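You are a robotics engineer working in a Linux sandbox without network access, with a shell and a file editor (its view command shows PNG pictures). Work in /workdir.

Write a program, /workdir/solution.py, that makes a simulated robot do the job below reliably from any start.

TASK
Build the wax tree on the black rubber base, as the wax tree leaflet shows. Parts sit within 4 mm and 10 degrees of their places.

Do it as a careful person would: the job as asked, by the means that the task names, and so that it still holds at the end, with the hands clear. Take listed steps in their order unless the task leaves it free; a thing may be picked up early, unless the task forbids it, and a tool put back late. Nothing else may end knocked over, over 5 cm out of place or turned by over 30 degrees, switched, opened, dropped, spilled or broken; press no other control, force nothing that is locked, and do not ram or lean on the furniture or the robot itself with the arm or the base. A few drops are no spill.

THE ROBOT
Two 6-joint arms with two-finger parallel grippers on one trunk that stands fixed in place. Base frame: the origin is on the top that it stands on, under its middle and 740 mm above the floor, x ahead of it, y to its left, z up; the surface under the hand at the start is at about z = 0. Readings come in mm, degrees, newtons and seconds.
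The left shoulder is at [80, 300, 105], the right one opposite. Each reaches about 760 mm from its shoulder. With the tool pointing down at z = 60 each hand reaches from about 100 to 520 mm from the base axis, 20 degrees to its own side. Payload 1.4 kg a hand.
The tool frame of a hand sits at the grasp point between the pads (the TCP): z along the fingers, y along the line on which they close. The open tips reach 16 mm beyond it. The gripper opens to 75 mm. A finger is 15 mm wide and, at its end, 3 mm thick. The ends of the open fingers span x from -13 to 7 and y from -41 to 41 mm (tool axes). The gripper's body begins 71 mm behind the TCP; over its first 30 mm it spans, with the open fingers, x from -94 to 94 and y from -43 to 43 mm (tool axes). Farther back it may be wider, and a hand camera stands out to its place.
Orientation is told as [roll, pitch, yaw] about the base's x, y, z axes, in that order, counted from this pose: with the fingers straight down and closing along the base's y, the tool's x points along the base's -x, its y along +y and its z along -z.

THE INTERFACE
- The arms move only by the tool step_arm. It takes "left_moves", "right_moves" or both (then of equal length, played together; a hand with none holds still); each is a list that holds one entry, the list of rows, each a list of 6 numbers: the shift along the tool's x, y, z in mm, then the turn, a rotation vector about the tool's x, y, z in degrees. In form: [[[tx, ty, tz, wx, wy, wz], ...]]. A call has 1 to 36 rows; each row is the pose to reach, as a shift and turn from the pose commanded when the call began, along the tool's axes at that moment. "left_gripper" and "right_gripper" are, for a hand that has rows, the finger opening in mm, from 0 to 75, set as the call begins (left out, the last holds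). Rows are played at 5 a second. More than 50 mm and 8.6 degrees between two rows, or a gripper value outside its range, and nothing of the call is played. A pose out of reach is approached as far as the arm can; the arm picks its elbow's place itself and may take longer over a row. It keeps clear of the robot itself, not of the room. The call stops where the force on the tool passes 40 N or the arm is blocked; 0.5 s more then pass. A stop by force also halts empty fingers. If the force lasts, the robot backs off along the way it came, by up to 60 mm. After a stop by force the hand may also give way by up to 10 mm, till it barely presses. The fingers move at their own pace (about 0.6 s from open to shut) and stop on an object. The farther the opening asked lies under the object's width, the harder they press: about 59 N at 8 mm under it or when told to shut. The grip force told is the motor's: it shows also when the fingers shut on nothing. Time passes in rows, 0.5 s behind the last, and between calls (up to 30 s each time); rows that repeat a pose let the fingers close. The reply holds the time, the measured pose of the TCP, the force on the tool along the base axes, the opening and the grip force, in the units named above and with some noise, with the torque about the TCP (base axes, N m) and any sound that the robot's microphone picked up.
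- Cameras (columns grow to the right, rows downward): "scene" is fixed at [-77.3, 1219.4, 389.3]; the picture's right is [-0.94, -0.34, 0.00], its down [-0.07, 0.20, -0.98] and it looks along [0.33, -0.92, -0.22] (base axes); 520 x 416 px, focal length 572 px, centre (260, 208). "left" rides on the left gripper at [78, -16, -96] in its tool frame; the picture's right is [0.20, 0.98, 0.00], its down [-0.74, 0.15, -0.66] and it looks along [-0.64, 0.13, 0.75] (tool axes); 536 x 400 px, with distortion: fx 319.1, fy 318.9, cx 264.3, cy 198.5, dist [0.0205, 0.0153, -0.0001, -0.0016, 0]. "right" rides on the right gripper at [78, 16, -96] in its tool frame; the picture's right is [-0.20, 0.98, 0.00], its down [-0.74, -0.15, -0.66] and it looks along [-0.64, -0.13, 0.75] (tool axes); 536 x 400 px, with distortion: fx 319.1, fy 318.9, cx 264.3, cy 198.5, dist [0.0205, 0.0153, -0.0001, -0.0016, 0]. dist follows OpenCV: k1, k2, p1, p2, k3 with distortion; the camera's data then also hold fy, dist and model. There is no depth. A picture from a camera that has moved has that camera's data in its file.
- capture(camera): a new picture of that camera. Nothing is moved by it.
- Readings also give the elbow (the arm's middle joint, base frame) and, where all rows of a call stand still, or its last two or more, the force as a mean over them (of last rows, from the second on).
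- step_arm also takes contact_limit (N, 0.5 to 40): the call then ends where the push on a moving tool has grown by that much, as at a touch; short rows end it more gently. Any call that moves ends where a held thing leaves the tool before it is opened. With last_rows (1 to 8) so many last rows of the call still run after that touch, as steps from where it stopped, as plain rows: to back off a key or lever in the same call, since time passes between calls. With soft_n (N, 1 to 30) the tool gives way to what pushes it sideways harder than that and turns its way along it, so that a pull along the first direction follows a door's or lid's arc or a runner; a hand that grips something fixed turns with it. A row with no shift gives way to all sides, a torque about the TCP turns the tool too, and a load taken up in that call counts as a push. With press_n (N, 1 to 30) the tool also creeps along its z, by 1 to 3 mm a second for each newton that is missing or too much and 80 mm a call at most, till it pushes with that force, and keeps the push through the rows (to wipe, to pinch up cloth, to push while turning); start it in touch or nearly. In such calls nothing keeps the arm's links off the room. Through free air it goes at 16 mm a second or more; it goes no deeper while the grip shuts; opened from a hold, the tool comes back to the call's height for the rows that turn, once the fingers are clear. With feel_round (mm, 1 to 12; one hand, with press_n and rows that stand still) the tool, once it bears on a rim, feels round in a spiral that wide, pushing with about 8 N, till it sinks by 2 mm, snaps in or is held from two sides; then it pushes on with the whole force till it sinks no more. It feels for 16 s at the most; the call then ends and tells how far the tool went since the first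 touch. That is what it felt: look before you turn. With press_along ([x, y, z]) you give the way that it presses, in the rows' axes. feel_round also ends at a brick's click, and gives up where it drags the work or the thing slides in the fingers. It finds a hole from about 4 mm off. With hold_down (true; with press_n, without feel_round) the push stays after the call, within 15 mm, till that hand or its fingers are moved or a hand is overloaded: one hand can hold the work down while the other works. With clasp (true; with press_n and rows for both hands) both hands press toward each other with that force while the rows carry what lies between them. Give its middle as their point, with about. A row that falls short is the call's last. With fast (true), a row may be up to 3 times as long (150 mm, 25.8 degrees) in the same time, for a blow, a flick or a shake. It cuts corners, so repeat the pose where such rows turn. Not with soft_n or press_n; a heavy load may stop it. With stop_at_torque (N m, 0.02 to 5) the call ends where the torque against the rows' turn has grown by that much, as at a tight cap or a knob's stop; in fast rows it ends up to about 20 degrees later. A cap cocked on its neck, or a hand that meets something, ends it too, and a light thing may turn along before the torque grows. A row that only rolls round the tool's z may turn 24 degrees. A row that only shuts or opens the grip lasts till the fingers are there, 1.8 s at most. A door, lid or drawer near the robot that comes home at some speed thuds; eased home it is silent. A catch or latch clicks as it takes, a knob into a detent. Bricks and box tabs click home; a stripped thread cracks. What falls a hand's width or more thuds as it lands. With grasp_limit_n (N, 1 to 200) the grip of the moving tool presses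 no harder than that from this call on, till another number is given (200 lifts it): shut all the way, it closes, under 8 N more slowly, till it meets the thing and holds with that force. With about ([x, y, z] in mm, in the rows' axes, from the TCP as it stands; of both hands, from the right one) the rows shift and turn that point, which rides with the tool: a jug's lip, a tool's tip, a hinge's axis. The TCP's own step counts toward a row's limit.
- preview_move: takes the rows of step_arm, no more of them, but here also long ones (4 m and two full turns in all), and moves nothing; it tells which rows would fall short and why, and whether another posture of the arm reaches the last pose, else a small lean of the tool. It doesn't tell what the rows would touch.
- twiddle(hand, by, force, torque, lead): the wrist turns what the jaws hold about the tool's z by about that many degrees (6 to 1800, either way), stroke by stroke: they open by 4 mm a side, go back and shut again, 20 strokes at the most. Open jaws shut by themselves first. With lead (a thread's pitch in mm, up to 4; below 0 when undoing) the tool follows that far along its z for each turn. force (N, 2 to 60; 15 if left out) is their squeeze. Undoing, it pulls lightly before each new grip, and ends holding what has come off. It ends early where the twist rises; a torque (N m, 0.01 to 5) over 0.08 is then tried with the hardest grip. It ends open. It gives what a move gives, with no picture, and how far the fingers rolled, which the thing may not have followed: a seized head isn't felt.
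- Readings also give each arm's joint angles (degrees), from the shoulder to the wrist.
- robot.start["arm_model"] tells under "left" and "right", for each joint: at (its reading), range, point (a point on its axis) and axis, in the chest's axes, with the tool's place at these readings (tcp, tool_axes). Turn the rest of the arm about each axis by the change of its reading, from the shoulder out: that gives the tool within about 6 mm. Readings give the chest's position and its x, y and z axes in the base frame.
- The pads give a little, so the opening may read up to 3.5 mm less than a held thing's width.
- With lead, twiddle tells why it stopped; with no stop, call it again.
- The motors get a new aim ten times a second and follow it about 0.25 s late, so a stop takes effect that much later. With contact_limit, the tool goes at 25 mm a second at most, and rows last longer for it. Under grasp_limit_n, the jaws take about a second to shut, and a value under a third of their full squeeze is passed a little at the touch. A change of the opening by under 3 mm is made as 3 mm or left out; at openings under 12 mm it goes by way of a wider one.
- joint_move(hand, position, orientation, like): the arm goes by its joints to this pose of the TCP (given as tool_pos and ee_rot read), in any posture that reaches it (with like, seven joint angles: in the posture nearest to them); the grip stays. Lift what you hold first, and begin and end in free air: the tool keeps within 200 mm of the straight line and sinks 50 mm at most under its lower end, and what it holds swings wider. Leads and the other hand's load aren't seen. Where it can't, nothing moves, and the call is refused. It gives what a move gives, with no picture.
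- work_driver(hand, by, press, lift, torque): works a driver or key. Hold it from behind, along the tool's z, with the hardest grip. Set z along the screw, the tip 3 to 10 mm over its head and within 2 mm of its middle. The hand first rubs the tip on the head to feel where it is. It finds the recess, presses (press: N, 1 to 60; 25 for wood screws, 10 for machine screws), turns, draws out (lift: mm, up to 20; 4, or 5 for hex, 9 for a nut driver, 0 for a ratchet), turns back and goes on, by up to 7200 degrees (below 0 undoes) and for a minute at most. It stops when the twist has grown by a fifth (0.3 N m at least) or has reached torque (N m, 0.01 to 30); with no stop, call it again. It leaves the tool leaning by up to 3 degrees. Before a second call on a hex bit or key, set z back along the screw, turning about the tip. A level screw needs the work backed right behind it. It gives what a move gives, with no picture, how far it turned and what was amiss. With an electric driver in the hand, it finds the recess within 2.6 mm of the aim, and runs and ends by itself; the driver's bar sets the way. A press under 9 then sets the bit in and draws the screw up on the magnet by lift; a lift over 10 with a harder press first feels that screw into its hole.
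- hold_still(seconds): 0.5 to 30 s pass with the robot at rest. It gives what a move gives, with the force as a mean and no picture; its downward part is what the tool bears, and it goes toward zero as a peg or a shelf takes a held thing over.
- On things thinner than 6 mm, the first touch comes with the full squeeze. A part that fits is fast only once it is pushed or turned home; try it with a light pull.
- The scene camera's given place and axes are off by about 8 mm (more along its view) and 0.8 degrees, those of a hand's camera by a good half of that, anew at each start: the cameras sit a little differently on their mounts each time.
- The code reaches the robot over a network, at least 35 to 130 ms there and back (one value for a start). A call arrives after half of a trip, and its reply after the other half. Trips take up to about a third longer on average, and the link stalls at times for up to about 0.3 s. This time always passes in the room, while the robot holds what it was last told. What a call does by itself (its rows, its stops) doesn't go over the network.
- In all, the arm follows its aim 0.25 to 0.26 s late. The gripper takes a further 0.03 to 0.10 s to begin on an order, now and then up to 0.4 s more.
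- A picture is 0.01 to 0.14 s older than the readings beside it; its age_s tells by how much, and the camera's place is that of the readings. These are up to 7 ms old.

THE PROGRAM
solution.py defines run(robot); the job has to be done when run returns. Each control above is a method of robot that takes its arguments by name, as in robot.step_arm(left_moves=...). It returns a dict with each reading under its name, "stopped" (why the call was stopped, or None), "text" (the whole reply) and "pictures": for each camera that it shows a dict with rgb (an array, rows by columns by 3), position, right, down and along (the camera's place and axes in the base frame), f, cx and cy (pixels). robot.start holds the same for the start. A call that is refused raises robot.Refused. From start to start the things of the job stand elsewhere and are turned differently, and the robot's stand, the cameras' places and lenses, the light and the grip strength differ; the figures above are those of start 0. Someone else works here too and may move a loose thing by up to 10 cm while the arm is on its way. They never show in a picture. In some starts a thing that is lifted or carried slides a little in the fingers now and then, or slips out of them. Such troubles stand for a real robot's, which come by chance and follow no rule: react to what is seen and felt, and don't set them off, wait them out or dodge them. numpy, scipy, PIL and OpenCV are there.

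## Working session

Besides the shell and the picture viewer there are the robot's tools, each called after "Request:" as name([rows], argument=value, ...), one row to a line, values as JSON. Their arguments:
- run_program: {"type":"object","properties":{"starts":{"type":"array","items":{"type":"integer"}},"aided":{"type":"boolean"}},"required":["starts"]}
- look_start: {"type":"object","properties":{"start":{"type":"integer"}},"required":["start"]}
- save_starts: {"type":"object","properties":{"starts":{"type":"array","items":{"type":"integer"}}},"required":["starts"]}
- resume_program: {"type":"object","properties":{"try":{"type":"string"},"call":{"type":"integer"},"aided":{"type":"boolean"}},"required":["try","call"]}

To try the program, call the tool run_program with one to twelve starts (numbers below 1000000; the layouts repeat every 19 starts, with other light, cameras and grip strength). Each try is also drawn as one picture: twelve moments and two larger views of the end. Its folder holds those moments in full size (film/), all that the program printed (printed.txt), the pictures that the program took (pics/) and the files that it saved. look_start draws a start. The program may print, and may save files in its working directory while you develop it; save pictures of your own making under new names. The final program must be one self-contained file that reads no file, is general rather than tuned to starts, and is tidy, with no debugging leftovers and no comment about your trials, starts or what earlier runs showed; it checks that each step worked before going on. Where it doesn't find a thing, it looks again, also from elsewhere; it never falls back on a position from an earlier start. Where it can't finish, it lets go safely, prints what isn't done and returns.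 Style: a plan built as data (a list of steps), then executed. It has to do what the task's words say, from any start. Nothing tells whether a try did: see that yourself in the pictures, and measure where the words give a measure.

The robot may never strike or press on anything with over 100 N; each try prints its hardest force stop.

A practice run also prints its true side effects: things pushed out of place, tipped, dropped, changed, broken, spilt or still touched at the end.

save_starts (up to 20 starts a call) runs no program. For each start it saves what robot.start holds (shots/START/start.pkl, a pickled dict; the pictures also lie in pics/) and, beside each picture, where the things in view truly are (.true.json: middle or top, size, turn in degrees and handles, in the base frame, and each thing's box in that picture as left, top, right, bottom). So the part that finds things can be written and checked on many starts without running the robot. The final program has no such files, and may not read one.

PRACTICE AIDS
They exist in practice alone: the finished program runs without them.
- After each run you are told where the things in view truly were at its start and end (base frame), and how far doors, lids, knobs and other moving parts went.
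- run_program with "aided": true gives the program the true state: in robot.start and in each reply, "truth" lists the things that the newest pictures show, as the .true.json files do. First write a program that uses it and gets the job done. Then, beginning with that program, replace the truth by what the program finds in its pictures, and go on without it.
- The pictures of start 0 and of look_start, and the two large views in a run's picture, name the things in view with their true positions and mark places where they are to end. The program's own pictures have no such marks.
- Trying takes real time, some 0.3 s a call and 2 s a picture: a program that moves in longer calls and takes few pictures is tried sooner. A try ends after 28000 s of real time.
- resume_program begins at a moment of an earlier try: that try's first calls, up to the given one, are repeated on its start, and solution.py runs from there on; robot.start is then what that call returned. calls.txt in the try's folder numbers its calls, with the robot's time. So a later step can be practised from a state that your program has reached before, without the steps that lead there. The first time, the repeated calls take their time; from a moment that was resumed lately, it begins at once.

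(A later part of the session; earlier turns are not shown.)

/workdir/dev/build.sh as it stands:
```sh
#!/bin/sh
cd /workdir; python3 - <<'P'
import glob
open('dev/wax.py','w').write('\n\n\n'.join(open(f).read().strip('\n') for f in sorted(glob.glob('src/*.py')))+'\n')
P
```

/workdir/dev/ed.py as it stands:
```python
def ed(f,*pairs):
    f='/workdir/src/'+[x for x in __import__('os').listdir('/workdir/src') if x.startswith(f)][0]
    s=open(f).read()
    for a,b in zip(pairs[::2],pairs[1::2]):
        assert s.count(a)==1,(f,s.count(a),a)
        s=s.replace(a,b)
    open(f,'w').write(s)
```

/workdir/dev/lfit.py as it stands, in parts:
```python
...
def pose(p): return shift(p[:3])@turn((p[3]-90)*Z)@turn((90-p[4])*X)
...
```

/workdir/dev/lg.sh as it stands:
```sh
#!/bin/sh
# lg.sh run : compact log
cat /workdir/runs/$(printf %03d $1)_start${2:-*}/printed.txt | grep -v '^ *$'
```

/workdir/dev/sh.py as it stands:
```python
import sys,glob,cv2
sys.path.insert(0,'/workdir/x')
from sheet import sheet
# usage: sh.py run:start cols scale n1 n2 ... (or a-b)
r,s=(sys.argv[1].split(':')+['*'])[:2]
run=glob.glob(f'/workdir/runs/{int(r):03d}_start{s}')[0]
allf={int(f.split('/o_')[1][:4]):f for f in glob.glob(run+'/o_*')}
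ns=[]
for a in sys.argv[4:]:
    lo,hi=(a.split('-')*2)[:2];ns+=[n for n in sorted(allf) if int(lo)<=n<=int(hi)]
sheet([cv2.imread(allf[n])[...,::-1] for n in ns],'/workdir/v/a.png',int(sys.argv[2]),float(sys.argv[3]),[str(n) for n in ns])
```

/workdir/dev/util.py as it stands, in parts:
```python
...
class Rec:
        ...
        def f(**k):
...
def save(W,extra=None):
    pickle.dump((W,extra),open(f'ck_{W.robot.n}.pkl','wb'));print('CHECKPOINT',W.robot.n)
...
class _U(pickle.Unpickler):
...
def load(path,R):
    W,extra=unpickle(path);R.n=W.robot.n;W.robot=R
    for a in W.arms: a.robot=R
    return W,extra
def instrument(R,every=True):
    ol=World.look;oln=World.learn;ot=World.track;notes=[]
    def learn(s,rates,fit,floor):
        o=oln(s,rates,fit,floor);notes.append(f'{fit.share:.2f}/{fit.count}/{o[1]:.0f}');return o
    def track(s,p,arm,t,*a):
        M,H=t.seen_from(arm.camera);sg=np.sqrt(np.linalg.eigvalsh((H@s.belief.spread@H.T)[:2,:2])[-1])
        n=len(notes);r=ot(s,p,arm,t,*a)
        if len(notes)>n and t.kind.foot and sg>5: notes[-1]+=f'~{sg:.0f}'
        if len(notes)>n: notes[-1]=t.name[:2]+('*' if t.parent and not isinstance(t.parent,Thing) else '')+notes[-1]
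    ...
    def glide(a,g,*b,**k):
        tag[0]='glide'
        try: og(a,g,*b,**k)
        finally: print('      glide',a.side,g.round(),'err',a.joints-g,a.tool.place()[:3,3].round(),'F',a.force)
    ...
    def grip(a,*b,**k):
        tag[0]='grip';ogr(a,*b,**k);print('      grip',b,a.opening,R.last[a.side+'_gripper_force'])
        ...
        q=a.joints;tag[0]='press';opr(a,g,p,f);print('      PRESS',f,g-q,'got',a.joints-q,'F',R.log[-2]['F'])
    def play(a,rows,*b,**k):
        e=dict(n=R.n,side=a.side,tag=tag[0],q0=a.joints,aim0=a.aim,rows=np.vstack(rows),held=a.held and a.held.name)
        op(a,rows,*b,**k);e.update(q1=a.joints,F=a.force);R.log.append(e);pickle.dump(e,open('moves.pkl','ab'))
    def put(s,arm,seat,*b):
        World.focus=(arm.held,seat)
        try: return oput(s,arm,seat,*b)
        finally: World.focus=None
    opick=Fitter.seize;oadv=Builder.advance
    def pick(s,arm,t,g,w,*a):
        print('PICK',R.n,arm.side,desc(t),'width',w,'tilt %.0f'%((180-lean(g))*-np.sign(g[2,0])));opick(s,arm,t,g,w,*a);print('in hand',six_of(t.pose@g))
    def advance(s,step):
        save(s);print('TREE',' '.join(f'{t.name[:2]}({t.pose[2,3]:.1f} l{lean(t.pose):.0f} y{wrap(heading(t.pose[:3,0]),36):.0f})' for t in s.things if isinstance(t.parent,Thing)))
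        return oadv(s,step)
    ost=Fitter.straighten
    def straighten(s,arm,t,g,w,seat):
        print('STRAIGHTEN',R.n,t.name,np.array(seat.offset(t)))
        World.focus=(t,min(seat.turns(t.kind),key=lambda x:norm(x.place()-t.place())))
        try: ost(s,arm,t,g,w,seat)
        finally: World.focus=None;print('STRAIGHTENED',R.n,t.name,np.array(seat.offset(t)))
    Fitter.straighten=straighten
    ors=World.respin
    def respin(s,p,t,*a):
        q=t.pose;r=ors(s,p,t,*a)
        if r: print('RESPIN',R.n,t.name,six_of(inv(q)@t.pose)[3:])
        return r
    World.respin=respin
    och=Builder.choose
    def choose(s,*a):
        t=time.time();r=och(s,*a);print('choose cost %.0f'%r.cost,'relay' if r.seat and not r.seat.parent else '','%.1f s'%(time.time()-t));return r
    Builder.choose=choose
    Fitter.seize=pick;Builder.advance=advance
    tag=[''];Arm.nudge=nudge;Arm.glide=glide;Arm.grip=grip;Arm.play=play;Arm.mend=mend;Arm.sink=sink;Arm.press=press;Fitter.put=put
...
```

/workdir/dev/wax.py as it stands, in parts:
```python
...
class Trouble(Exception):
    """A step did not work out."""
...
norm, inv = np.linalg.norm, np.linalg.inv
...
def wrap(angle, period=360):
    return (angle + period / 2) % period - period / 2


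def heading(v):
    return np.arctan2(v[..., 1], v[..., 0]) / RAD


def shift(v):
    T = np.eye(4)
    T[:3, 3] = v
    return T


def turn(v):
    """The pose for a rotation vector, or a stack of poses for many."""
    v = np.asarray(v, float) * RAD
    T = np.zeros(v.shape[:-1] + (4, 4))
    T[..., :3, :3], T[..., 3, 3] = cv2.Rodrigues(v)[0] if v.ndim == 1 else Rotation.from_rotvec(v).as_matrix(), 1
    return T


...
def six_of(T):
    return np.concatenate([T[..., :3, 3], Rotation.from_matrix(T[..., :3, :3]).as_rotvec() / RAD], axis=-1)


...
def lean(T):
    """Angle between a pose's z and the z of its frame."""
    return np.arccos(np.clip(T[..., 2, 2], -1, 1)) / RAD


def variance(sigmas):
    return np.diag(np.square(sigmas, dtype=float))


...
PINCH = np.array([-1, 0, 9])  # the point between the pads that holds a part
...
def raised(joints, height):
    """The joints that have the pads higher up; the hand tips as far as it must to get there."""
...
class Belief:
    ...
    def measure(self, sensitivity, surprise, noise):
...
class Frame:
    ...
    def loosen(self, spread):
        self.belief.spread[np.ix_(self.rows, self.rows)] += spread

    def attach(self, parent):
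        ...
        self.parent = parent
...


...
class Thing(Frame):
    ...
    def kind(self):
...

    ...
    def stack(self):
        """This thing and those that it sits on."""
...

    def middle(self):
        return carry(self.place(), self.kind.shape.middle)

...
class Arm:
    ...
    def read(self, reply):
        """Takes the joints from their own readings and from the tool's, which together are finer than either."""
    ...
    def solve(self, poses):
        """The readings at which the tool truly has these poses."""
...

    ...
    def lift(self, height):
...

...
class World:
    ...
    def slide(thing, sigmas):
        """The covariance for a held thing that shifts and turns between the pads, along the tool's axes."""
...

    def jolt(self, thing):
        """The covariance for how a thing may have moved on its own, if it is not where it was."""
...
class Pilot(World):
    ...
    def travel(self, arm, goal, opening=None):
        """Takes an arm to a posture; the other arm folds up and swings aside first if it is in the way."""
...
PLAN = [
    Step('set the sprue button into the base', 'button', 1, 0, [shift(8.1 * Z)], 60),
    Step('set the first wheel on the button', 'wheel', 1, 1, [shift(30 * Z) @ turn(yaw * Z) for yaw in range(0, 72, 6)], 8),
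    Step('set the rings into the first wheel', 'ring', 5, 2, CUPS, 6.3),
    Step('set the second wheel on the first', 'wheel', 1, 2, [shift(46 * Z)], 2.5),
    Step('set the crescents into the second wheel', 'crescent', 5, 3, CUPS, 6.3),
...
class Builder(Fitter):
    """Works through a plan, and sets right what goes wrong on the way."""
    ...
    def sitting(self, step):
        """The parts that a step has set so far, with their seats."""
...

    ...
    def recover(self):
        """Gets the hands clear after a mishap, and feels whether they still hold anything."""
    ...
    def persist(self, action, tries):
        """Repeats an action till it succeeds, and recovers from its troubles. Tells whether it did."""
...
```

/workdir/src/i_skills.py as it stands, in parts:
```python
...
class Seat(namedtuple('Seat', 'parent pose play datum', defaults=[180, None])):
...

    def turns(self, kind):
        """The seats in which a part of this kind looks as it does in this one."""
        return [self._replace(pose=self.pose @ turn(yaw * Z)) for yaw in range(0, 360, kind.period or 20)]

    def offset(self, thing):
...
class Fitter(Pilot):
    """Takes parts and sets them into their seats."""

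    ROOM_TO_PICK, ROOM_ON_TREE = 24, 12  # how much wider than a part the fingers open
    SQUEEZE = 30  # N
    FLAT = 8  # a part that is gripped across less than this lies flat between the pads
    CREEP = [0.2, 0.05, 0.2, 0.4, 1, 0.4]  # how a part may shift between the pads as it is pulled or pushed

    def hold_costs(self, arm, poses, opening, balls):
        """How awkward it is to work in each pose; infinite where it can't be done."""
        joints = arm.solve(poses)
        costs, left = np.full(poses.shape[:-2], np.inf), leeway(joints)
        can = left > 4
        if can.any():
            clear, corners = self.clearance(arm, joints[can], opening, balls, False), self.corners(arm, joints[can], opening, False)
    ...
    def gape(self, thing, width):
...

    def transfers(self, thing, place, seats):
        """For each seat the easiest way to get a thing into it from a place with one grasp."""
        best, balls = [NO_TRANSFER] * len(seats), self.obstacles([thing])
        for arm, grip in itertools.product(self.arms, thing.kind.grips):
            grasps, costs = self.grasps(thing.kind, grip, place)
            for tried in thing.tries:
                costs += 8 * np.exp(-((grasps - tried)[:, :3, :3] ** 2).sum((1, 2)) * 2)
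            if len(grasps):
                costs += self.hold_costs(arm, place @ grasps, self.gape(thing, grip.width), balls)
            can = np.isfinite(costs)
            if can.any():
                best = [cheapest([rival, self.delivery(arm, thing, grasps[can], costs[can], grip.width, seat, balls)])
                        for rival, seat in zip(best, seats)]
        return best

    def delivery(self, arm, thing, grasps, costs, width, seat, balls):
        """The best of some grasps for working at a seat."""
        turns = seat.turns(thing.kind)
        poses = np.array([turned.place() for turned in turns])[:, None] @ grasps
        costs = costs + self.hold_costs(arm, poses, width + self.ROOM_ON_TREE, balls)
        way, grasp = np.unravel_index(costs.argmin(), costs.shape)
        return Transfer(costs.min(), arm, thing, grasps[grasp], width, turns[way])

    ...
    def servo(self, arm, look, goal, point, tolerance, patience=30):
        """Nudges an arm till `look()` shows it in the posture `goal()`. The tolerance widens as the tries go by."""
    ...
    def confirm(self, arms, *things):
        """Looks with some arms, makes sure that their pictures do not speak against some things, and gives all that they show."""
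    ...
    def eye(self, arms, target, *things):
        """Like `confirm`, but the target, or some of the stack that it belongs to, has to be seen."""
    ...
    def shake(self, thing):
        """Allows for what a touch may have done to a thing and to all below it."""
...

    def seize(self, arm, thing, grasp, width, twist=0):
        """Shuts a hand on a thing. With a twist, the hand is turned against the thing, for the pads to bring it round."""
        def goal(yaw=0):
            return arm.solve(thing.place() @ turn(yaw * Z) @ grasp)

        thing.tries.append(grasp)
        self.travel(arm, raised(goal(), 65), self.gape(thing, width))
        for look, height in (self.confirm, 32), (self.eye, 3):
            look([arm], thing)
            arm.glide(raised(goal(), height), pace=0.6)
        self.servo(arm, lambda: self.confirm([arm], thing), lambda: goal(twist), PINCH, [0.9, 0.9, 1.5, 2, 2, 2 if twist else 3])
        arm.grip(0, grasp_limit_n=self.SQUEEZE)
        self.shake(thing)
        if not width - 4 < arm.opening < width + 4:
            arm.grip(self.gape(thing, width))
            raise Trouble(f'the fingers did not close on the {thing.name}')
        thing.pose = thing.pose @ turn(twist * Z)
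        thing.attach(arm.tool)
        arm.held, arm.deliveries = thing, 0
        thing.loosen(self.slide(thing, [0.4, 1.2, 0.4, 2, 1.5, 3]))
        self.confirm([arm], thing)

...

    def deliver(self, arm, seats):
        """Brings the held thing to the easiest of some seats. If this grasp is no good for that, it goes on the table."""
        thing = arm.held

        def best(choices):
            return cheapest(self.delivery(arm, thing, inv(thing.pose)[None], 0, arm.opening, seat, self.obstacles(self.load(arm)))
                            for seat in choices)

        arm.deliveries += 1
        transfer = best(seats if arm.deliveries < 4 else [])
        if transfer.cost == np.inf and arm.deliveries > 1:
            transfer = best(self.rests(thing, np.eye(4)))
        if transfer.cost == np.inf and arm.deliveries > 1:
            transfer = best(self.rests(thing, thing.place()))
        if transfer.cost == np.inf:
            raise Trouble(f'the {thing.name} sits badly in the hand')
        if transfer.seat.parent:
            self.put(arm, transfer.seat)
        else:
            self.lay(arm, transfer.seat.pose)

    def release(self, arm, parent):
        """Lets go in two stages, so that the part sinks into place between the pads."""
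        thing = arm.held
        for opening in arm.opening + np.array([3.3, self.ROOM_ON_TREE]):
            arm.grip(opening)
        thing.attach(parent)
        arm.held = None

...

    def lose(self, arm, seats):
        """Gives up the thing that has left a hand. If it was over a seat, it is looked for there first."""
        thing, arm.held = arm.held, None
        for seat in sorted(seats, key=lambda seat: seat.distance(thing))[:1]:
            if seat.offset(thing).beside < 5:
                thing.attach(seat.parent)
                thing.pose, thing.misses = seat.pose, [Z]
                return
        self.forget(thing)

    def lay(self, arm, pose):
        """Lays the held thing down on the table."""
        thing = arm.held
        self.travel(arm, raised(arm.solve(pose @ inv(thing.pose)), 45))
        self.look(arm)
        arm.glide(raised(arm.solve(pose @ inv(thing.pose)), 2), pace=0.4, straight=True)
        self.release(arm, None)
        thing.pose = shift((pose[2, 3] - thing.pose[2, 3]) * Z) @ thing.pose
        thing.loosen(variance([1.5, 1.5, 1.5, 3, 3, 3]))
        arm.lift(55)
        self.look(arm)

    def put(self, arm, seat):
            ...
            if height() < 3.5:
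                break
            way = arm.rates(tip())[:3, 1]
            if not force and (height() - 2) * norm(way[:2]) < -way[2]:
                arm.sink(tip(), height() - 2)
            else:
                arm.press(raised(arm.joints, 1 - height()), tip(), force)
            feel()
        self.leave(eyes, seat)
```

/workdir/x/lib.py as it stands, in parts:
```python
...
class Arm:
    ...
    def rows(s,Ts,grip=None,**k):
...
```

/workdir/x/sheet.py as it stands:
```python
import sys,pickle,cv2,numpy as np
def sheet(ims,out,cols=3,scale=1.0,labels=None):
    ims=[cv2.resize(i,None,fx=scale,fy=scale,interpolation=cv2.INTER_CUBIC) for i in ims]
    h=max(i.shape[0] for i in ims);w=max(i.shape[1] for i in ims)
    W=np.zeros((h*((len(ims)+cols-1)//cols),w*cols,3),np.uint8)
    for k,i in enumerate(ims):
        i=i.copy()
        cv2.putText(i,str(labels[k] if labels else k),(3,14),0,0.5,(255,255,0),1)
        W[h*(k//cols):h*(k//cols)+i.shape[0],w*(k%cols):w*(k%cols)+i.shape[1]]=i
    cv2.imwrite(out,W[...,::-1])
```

```bash
cd /workdir/dev; export OMP_NUM_THREADS=1; python3 tt.py 22 10 1566 1590 | cut -c1-140; echo ......; python3 tt.py 22 10 1696 1712 | cut -c1-140;  python3 sh.py 22:10 3 0.6 1135 1137 1579 1583 1587 1705
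```

```text
1567 r TRUE W(-1,-2,66)32/0 W(-2,2,112)32/0 W(3,-2,158)31/0 dr -13/8 cr -1/1 -1/0 3/4 -1/7 -6/7 ri -3/4 5/7 5/8 0/7 -4/8
 in seat [-0.05 0.36 -0.62 4.99 -4.27 12.95]
 glide right [30. 12. 87. 39. 15. -7.] err [ 0.15 -0.04 0.24 0.01 0. -0.09] [436. -53. 166.] F [-0.8 -0.4 0. ]
1569 r TRUE W(-1,-2,66)32/0 W(-2,2,112)32/0 W(3,-2,158)31/0 dr -13/8 cr -1/1 -1/0 3/4 -1/7 -6/7 ri -3/4 5/7 5/8 0/7 -4/8
 in seat [ 0.06 0.43 -0.59 5.13 -4.49 13.18]
 nudge [ 0.68 0. 0. -0.07 -2.94 4. ] got [ 0.44 0.02 -0.01 -0.28 -2.81 3.69]
1571 r TRUE W(-1,-2,66)32/0 W(-2,2,112)32/0 W(3,-2,158)31/0 dr -13/8 cr -1/1 -1/0 3/4 -1/7 -6/7 ri -3/4 5/7 5/8 0/7 -4/8
 in seat [ 0.28 0.49 -0.53 5.22 -4.88 13.31]
 nudge [ 0. 0.15 -0. 0. -0.6 4. ] got [-0.1 0.02 0. -0.02 -0.39 4. ]
1573 r TRUE W(-1,-2,66)32/0 W(-2,2,112)32/0 W(3,-2,158)31/0 dr -13/8 cr -1/1 -1/0 3/4 -1/7 -6/7 ri -3/4 5/7 5/8 0/7 -4/8
 in seat [ 0.45 0.53 -0.48 5.28 -5.19 13.37]
 nudge [ 0. 0.3 -0. 0. -0.77 3.58] got [-0.07 0.27 0.02 -0.02 -0.91 3.44]
1575 r TRUE W(-1,-2,66)32/0 W(-2,2,112)32/0 W(3,-2,158)31/0 dr -13/8 cr -1/1 -1/0 3/4 -1/7 -6/7 ri -3/4 5/7 5/8 0/7 -4/8
 in seat [ 0.63 0.56 -0.43 5.31 -5.56 13.37]
 nudge [ 0. 0. 0. -0.1 0. 0.59] got [-0.04 0.03 -0.04 -0.19 0.03 0.68]
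1577 r TRUE W(-1,-2,66)32/0 W(-2,2,112)32/0 W(3,-2,158)31/0 dr -13/8 cr -1/1 -1/0 3/4 -1/7 -6/7 ri -3/4 5/7 5/8 0/7 -4/8
 in seat [ 0.75 0.58 -0.4 5.33 -5.81 13.36]
 nudge [ 0. -0. -0. 0.11 0. -0.14] got [ 0.06 -0.01 -0.01 0.49 -0.05 -0.12]
1579 r TRUE W(-1,-2,66)32/0 W(-2,2,112)32/0 W(3,-2,158)31/0 dr -13/8 cr -1/1 -1/0 3/4 -1/7 -6/7 ri -3/4 5/7 5/8 0/7 -4/8
 in seat [ 0.82 0.58 -0.39 5.34 -5.95 13.37]
 nudge [ 0. 0. 0. -0.37 0. 0. ] got [ 0.06 0. 0.02 -0.37 0.03 0.02]
1581 r TRUE W(-1,-2,66)32/0 W(-2,2,112)32/0 W(3,-2,158)31/0 dr -13/8 cr -1/1 -1/0 3/4 -1/7 -6/7 ri -3/4 5/7 5/8 0/7 -4/8
 in seat [ 0.91 0.59 -0.37 5.35 -6.12 13.37]
 !! 1582 step_arm {'heard': 'thud'}
 !! 1582 ["right joints allow a turn about the tool's z of: [110.0, -120.0]", 'heard: thud']
 grip (0,) 5.2 34.4
1583 r TRUE W(-1,-1,66)32/0 W(-2,2,112)31/0 W(2,-1,158)32/1 dr -13/7 cr 0/0 0/5 4/0 1/6 -5/7 ri -4/8 5/0 5/7 -1/6 -4/8
 in seat [ 0.9 0.59 -0.36 5.96 -5.5 0.82]
in hand [ 1.07 1.13 -0.4 2.18 -3.43 -1.41]
1584 r TRUE W(-1,-1,66)32/0 W(-2,2,112)31/0 W(2,-1,158)32/1 dr -13/7 cr 0/0 0/5 4/0 1/6 -5/7 ri -4/8 5/0 5/7 -1/6 -4/8
 in seat [ 0.89 0.58 -0.36 5.97 -5.49 0.83]
 grip (np.float64(8.5),) 8.5 0.1
 grip (np.float64(17.2),) 17.5 0.0
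1587 r TRUE W(-1,-1,66)32/0 W(-2,2,112)31/0 W(2,-1,158)32/0 dr -13/7 cr 0/0 0/6 4/0 1/7 -5/0 ri -4/8 5/0 5/7 -1/6 -5/8
 in seat [ 1.74 0.54 0.03 5.98 -6.46 2.14]
 glide right [31. 14. 74. 50. 10. 5.] err [-0.09 0.31 -0.25 -0.24 0.11 -0.03] [440. -51. 214.] F [-0.8 -0.1 -0.3]
1589 r TRUE W(-1,-1,66)32/0 W(-2,2,112)31/0 W(2,-1,158)32/0 dr -13/7 cr 0/0 0/6 4/0 1/7 -5/0 ri -4/8 5/0 5/7 -1/6 -5/8
 in seat [ 1.47 0.57 -0.41 6.11 -4.1 2.35]
STRAIGHTENED 1589 drop [ 1.58 -0.41 7.36 2.13]
STRAIGHTEN 1589 drop [ 0.46 -0.39 5.87 -18.01]
PICK 1589 right drop(407.3,-42.3,132.7 y-59 l5.9 e25 m0) width 17 tilt 35
 glide right [30. 8. 75. 52. 8. 4.] err [-0.04 -0.46 -0.36 -0.19 0.39 -0.31] [418. -70. 252.] F [-1.8 -0.2 -1.4]
 glide right [41. 10. 76. 54. -7. 6.] err [ 0.15 0.46 -0.81 0.51 0.39 0.03] [397. -41. 229.] F [ 1.3 0.9 -0.1]
......
1696 r TRUE W(-1,-1,66)32/0 W(-2,2,112)31/0 W(2,-1,158)30/0 dr 4/10 cr 0/0 0/4 4/6 0/0 -3/4 ri -4/7 5/0 5/0 0/0 -4/8
 in seat [-0.04 0.67 -0.21 7.82 -1.13 -0.3 ]
 grip (np.float64(8.5),) 8.6 0.1
 grip (np.float64(17.2),) 17.6 0.0
1699 r TRUE W(-1,-2,66)32/0 W(-2,2,112)31/0 W(2,-2,158)31/0 dr 4/8 cr 0/0 0/0 4/7 0/0 -3/0 ri -4/7 5/0 5/0 0/0 -4/8
 in seat [-0.97 0.33 0.14 5.09 1.88 2.27]
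 glide right [ 39. 20. 62. 64. 15. -25.] err [-0.07 -0.09 -0.17 0.09 0.08 -0.1 ] [395. -10. 215.] F [-1.4 -0.5 -0.7]
1701 r TRUE W(-1,-2,66)32/0 W(-2,2,112)31/0 W(2,-2,158)31/0 dr 4/8 cr 0/0 0/0 4/7 0/0 -3/0 ri -4/7 5/0 5/0 0/0 -4/8
 in seat [-0.42 0.23 0.01 5.33 0.44 2.35]
STRAIGHTENED 1701 drop [0.48 0.01 5.34 2.37]
 glide right [44. 0. 75. 65. 0. 0.] err [ 0.06 -0.14 0.05 0.67 0.01 -0.11] [324. -62. 267.] F [-0.1 -0.8 -0.7]
1703 r TRUE W(-1,-2,66)32/0 W(-2,2,112)31/0 W(2,-2,158)31/0 dr 4/8 cr 0/0 0/0 4/7 0/0 -3/0 ri -4/7 5/0 5/0 0/0 -4/8
 glide right [ 49. 19. 53. 73. -19. 24.] err [-0.05 0.53 -0.88 0.29 0.19 -0.28] [373. -18. 270.] F [0.1 0.7 0.3]
1705 r TRUE W(-1,-2,66)32/0 W(-2,2,112)31/0 W(2,-2,158)31/0 dr 4/8 cr 0/0 0/0 4/7 0/0 -3/0 ri -4/7 5/0 5/0 0/0 -4/8
STRAIGHTEN 1705 drop [ 0.06 -0.03 6.78 -42.75]
PICK 1705 left drop(430.6,11.7,133.0 y-50 l6.7 e27 m0) width 6 tilt 40
 glide right [ 0. -28. 110. 84. 0. 0.] err [ 0.3 0.51 0.06 -0.39 -0.11 0.1 ] [ 205. -305. 186.] F [-0.4 0.4 -3.5]
 glide left [-32. 14. 75. 49. -13. 9.] err [ 0.12 0.11 -0.14 -0.37 0.03 -0.02] [427. 20. 227.] F [-0.4 0.2 0.6]
1708 l TRUE W(-1,-2,66)32/0 W(-2,2,112)31/0 W(2,-2,158)31/0 dr 4/8 cr 0/0 0/0 4/7 0/0 -3/0 ri -4/7 5/0 5/0 0/0 -4/8
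 in seat [ -0.06 -0.26 -0.01 -5.44 -5.5 -46.86]
 glide left [-31. 13. 84. 41. -17. 13.] err [ 0.2 0.18 0.14 -0.12 -0.1 -0.01] [427. 22. 193.] F [ 0.2 -0.6 0.6]
1710 l TRUE W(-1,-2,66)32/0 W(-2,2,112)31/0 W(2,-2,158)31/0 dr 4/8 cr 0/0 0/0 4/7 0/0 -3/0 ri -4/7 5/0 5/0 0/0 -4/8
 in seat [ -0.01 -0.27 -0.06 -5.65 -5.57 -47.9 ]
 glide left [-31. 12. 91. 35. -18. 14.] err [-0.17 0.15 -0.2 0.19 0.11 -0.02] [426. 20. 166.] F [ 1. -0.6 0.1]
1712 l TRUE W(-1,-2,66)32/0 W(-2,2,112)31/0 W(2,-2,158)31/0 dr 4/8 cr 0/0 0/0 4/7 0/0 -3/0 ri -4/7 5/0 5/0 0/0 -4/8
 in seat [ 0.04 -0.28 -0.14 -5.79 -5.57 -48.04]
 nudge [-0.77 -0. -0. 0.1 3.05 -4. ] got [-0.84 0.01 -0. 0.1 3.08 -3.84]
```

View /workdir/v/a.png

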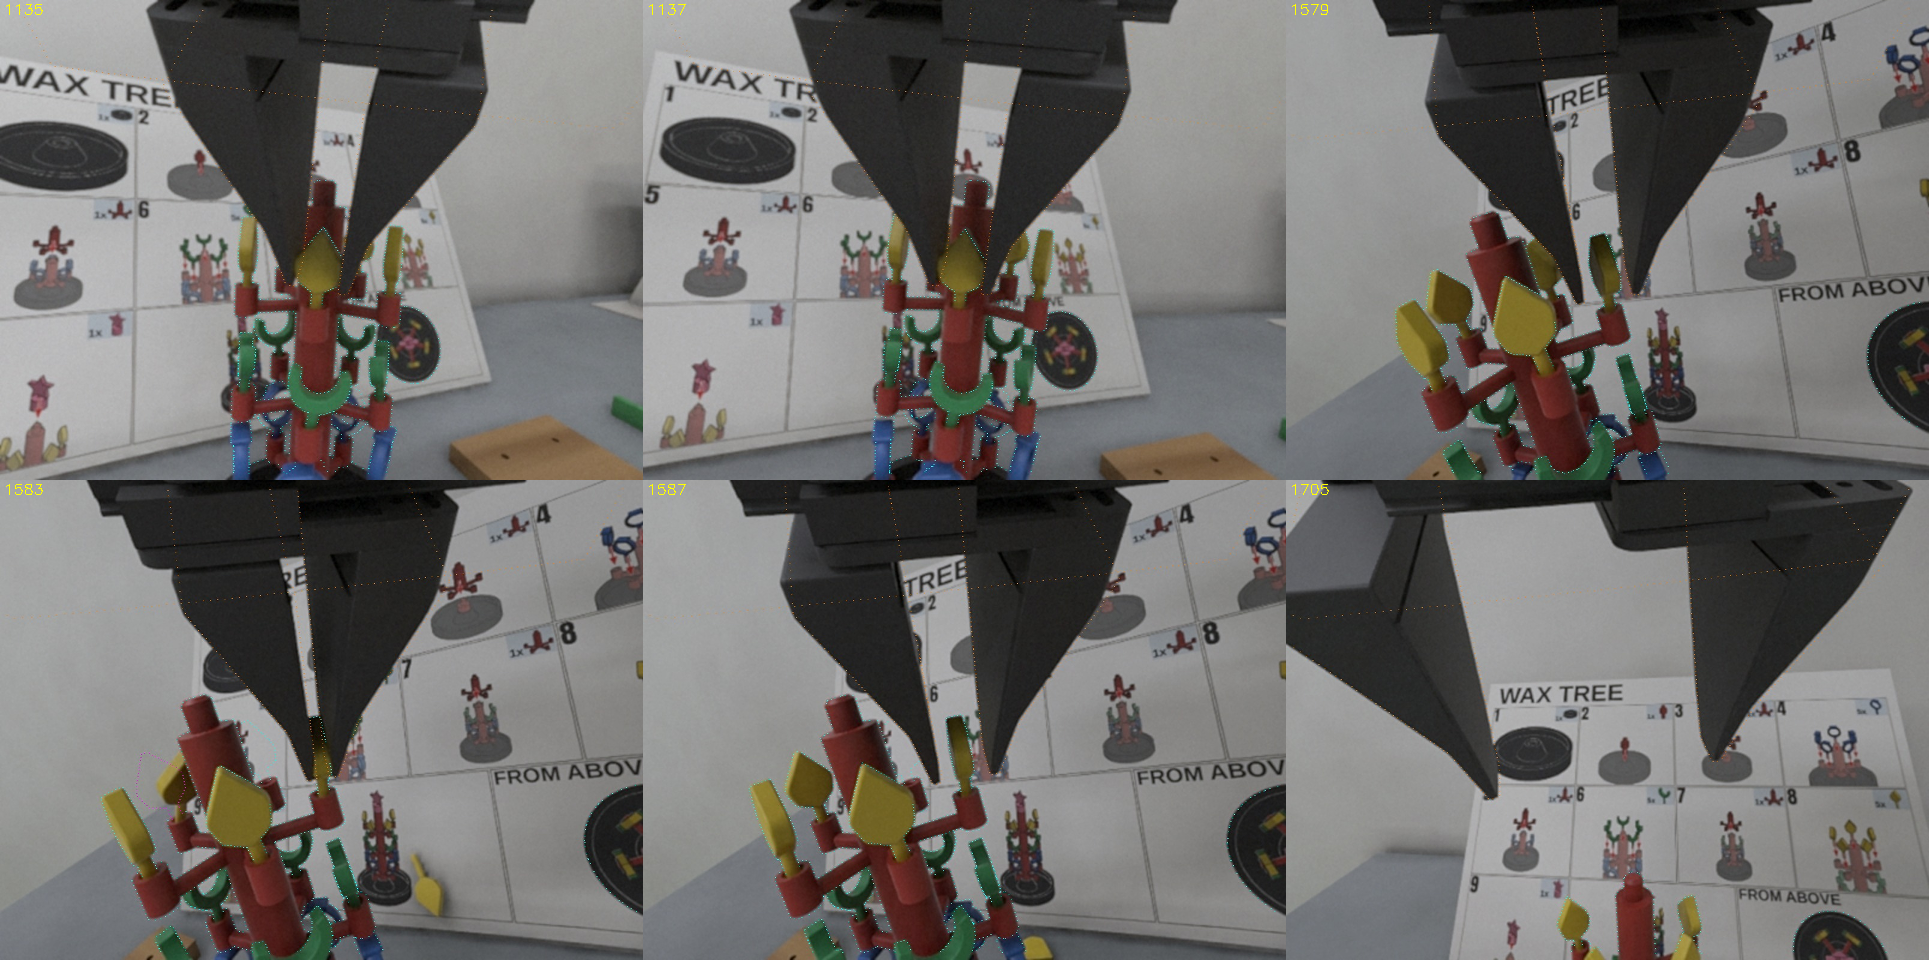

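```bash
cd /workdir/dev; cat > e23.py <<'E'
from ed import ed
import re
ed('d_','''    def middle(self):
''','''    def come_to_rest(self):
        """Notes that a part of the trunk, left alone, stands straight on the axis of what bears it."""
        straight, which = shift(self.pose[2, 3] * Z) @ turn(heading(self.pose[:3, 0]) * Z), [0, 1, 3, 4]
        self.belief.measure(np.eye(len(self.belief.spread))[self.rows[which]], six_of(inv(self.pose) @ straight)[which],
                            variance([0.5, 0.5, 0.7, 0.7]))

    def middle(self):
''')
s=open('/workdir/src/i_skills.py').read()
a=s.index('    def seize(');b=s.index('    def deliver(')
s=s[:a]+'''    def approach(self, arm, thing, grasp, width):
        """Brings the open fingers down round a thing."""
        def goal(height):
            return raised(arm.solve(thing.place() @ grasp), height)

        thing.tries.append(grasp)
        self.travel(arm, goal(65), self.gape(thing, width))
        for look, height in (self.confirm, 32), (self.eye, 3):
            look([arm], thing)
            arm.glide(goal(height), pace=0.6)

    def seize(self, arm, thing, grasp, width):
        """Shuts the fingers on the thing between them; on the tree it does so gently."""
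        self.servo(arm, lambda: self.confirm([arm], thing), lambda: arm.solve(thing.place() @ grasp), PINCH,
                   [0.4, 0.4, 1.5, 0.8, 0.8, 2] if thing.parent else [0.9, 0.9, 1.5, 2, 2, 3])
        arm.grip(0, grasp_limit_n=self.TOUCH if thing.parent else self.SQUEEZE)
        self.shake(thing)
        if not width - 4 < arm.opening < width + 4:
            arm.grip(self.gape(thing, width))
            raise Trouble(f'the fingers did not close on the {thing.name}')
        thing.attach(arm.tool)
        arm.held, arm.deliveries = thing, 0
        thing.loosen(self.slide(thing, [0.4, 1.2, 0.4, 2, 1.5, 3]))
        self.confirm([arm], thing)

    def pick(self, arm, thing, grasp, width):
        seated = bool(thing.parent)
        self.approach(arm, thing, grasp, width)
        self.seize(arm, thing, grasp, width)
        if seated:
            arm.grip(0, grasp_limit_n=self.SQUEEZE)
        arm.lift(55)
        thing.loosen(self.slide(thing, self.CREEP))
        self.confirm([arm], thing)

    def straighten(self, arm, thing, grasp, width, seat):
        """Turns a part in its seat till it is in line, unless a close look shows that it is."""
        self.approach(arm, thing, grasp, width)
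        self.confirm([arm], thing)
        if abs(seat.offset(thing).twist) > seat.play:
            (self.square if thing.kind.foot else self.turn_back)(arm, thing, grasp, width, seat)
        self.leave([arm], thing)

    def square(self, arm, thing, grasp, width, seat):
        """Lets the pads bring a pattern into line without gripping it."""
        self.servo(arm, lambda: self.look(arm), lambda: arm.solve(seat.place() @ grasp), PINCH, [0.6, 0.6, 1.5, 1.5, 1.5, 1.5])
        for opening in width + 4, width, width + 4, self.gape(thing, width):
            arm.grip(opening, grasp_limit_n=self.TOUCH)
        thing.pose = seat.pose
        thing.loosen(2 * self.jolt(thing))

    def turn_back(self, arm, thing, grasp, width, seat):
        self.seize(arm, thing, grasp, width)
        place = shift(Z / 2) @ seat.place()
        with suppress(Trouble):
            self.servo(arm, lambda: self.look(arm), lambda: arm.solve(place @ inv(thing.pose)), thing.pose[:3, 3],
                       [0.5, 0.5, 1, 0.6, 0.6, seat.fineness])
        self.release(arm, seat)

'''+s[b:]
a=s.index('    def release(');b=s.index('    def lose(')
s=s[:a]+'''    def release(self, arm, seat):
        """Lets go in two stages, so that the part sinks into its seat between the pads."""
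        thing = arm.held
        for opening in arm.opening + np.array([3.3, self.ROOM_ON_TREE]):
            arm.grip(opening)
        arm.held = None
        thing.attach(seat.parent)
        thing.pose = shift((seat.pose - thing.pose)[2, 3] * Z) @ thing.pose
        thing.loosen(variance([0.3, 0.3, 2, 3, 3, 3] if seat.parent else [1.5, 1.5, 1.5, 3, 3, 3]))

    def leave(self, arms, thing):
        """Takes the first arm's open hand off a part on the tree, and sees how the part sits."""
        self.shake(thing.parent)
        self.confirm(arms)
        arms[0].lift(50)
        self.shake(thing)
        for below in thing.stack()[1:-1]:
            below.come_to_rest()
        self.eye(arms, thing.parent, thing)

'''+s[b:]
open('/workdir/src/i_skills.py','w').write(s)
ed('i_','''    def turns(self, kind):
        """The seats in which a part of this kind looks as it does in this one."""
        return [self._replace(pose=self.pose @ turn(yaw * Z)) for yaw in range(0, 360, kind.period or 20)]
''','''    def turns(self, thing):
        """The seats in which a thing looks as it does in this one; if it sits there already, the nearest alone."""
        seats = [self._replace(pose=self.pose @ turn(yaw * Z)) for yaw in range(0, 360, thing.kind.period or 20)]
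        if self.parent and thing.parent is self.parent:
            return [min(seats, key=lambda seat: norm(seat.pose - thing.pose))]
        return seats
''',"seat.turns(thing.kind)","seat.turns(thing)",
'''    SQUEEZE = 30  # N
    FLAT = 8  # a part that is gripped across less than this lies flat between the pads
''','''    SQUEEZE, TOUCH = 30, 4  # N
''',
"self.lay(arm, transfer.seat.pose)","self.lay(arm, transfer.seat)",
'''    def lay(self, arm, pose):
        """Lays the held thing down on the table."""
        thing = arm.held
        self.travel(arm, raised(arm.solve(pose @ inv(thing.pose)), 45))
        self.look(arm)
        arm.glide(raised(arm.solve(pose @ inv(thing.pose)), 2), pace=0.4, straight=True)
        self.release(arm, None)
        thing.pose = shift((pose[2, 3] - thing.pose[2, 3]) * Z) @ thing.pose
        thing.loosen(variance([1.5, 1.5, 1.5, 3, 3, 3]))
''','''    def lay(self, arm, seat):
        """Lays the held thing down on the table."""
        self.travel(arm, raised(arm.solve(seat.pose @ inv(arm.held.pose)), 45))
        self.look(arm)
        arm.glide(raised(arm.solve(seat.pose @ inv(arm.held.pose)), 2), pace=0.4, straight=True)
        self.release(arm, seat)
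''',
"        self.leave(eyes, seat)\n","        self.release(arm, seat)\n        self.leave(eyes, thing)\n",
'''    def transfers(self, thing, place, seats):''','''    def transfers(self, thing, place, seats, grips=None):''',
"itertools.product(self.arms, thing.kind.grips)","itertools.product(self.arms, grips or thing.kind.grips)")
s=open('util.py').read()
s=s.replace("opick=Fitter.seize;","opick=Fitter.approach;").replace("Fitter.seize=pick;","Fitter.approach=pick;").replace(";print('in hand',six_of(t.pose@g))","")
s=s.replace("(t,min(seat.turns(t.kind),key=lambda x:norm(x.place()-t.place())))","(t,seat)")
s=s.replace("    och=Builder.choose\n","""    opk=Fitter.pick
    def pk(s,arm,t,g,w): opk(s,arm,t,g,w);print('in hand',six_of(t.pose@g))
    Fitter.pick=pk
    och=Builder.choose
""")
s=s.replace("""        save(s);print('TREE',' '.join(f'{t.name[:2]}({t.pose[2,3]:.1f} l{lean(t.pose):.0f} y{wrap(heading(t.pose[:3,0]),36):.0f})' for t in s.things if isinstance(t.parent,Thing)))
""","        save(s);tree(s)\n")
s=s.replace("def instrument(","""def tree(W):
    o=[]
    for st in PLAN:
        sit=sorted(W.sitting(st).items(),key=lambda p:heading(p[1].pose[:3,3]))
        if sit: o.append(st.part[:2]+' '+' '.join((lambda f:f"{f.twist:+.0f}/{f.tilt:.0f}"+(f"(b{f.beside:.1f} h{f.height:.1f})" if max(f.beside,abs(f.height))>1.5 else ''))(seat.offset(t))+'?'*len(t.misses) for t,seat in sit))
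    print('TREE',' | '.join(o))
def instrument(""")
open('util.py','w').write(s)
E
python3 e23.py; sh build.sh; cat > resume.py <<'E'
W,_=load('/workdir/runs/022_start10/ck_1125.pkl',R)
for st in PLAN[6:7]*2:
    for t,seat in sorted(W.sitting(st).items(),key=lambda p:heading(p[1].pose[:3,3])):
        tr=W.transfers(t,t.place(),[seat._replace(play=-1)],t.kind.grips[:1])[0]
        print('COST',tr.cost)
        if tr.cost<150:
            W.persist(lambda:W.straighten(*tr[1:]) or True,1) or W.recover()
        tree(W)
E
```

```text
(no output)
```

Request:
resume_program(try="022_start10", call=1125, aided=true)

```text
start 10: the program ran to its end; ended at 1579 s after 179 calls; force stops 0; side effects: none; picture: runs/023_start10/film.png
truly, at the start (base frame, mm): rubber sprue base middle [424.0, -14.0, 13.0], turned 165.0 degrees; wax sprue button middle [128.0, -64.0, 21.0], turned -172.0 degrees; wax runner wheel middle [215.0, 311.0, 29.0], turned 51.0 degrees; wax ring pattern middle [256.0, -217.0, 24.0], turned -87.0 degrees; wax ring pattern middle [302.0, -215.0, 24.0], turned -87.0 degrees; wax ring pattern middle [348.0, -213.0, 24.0], turned -87.0 degrees; wax ring pattern middle [394.0, -211.0, 24.0], turned -87.0 degrees; wax ring pattern middle [440.0, -208.0, 24.0], turned -87.0 degrees; wax runner wheel middle [176.0, 154.0, 29.0], turned -105.0 degrees; wax crescent pattern middle [254.0, -167.0, 20.0], turned -87.0 degrees; wax crescent pattern middle [300.0, -165.0, 20.0], turned -87.0 degrees; wax crescent pattern middle [346.0, -163.0, 20.0], turned -87.0 degrees; wax crescent pattern middle [391.0, -161.0, 20.0], turned -87.0 degrees; wax crescent pattern middle [437.0, -159.0, 20.0], turned -87.0 degrees; wax runner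 wheel middle [304.0, 30.0, 29.0], turned 98.0 degrees; wax drop pattern middle [286.0, 183.0, 24.0], turned -100.0 degrees
truly, at the end (base frame, mm): rubber sprue base middle [424.0, -14.0, 13.0], turned 165.0 degrees; wax runner wheel middle [427.0, -12.0, 158.0], turned 103.0 degrees; wax ring pattern middle [404.0, -35.0, 60.0], turned 136.0 degrees; wax ring pattern middle [395.0, 0.0, 60.0], turned -107.0 degrees; wax runner wheel middle [422.0, -16.0, 66.0], turned -40.0 degrees; wax crescent pattern middle [440.0, -39.0, 102.0], turned -146.0 degrees; wax crescent pattern middle [455.0, -5.0, 102.0], turned -81.0 degrees; wax crescent pattern middle [403.0, -37.0, 102.0], turned 144.0 degrees; wax crescent pattern middle [428.0, 17.0, 102.0], turned 171.0 degrees; wax crescent pattern middle [395.0, -1.0, 102.0], turned -109.0 degrees; wax runner wheel middle [427.0, -13.0, 112.0], turned 103.0 degrees; wax drop pattern middle [440.0, -39.0, 151.0], turned -149.0 degrees; wax drop pattern middle [395.0, -1.0, 151.0], turned -112.0 degrees; wax drop pattern middle [404.0, -36.0, 151.0], turned 139.0 degrees; wax drop pattern middle [456.0, -6.0, 151.0], turned -64.0 degrees; wax drop pattern middle [427.0, 16.0, 151.0], turned 17.0 degrees
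```

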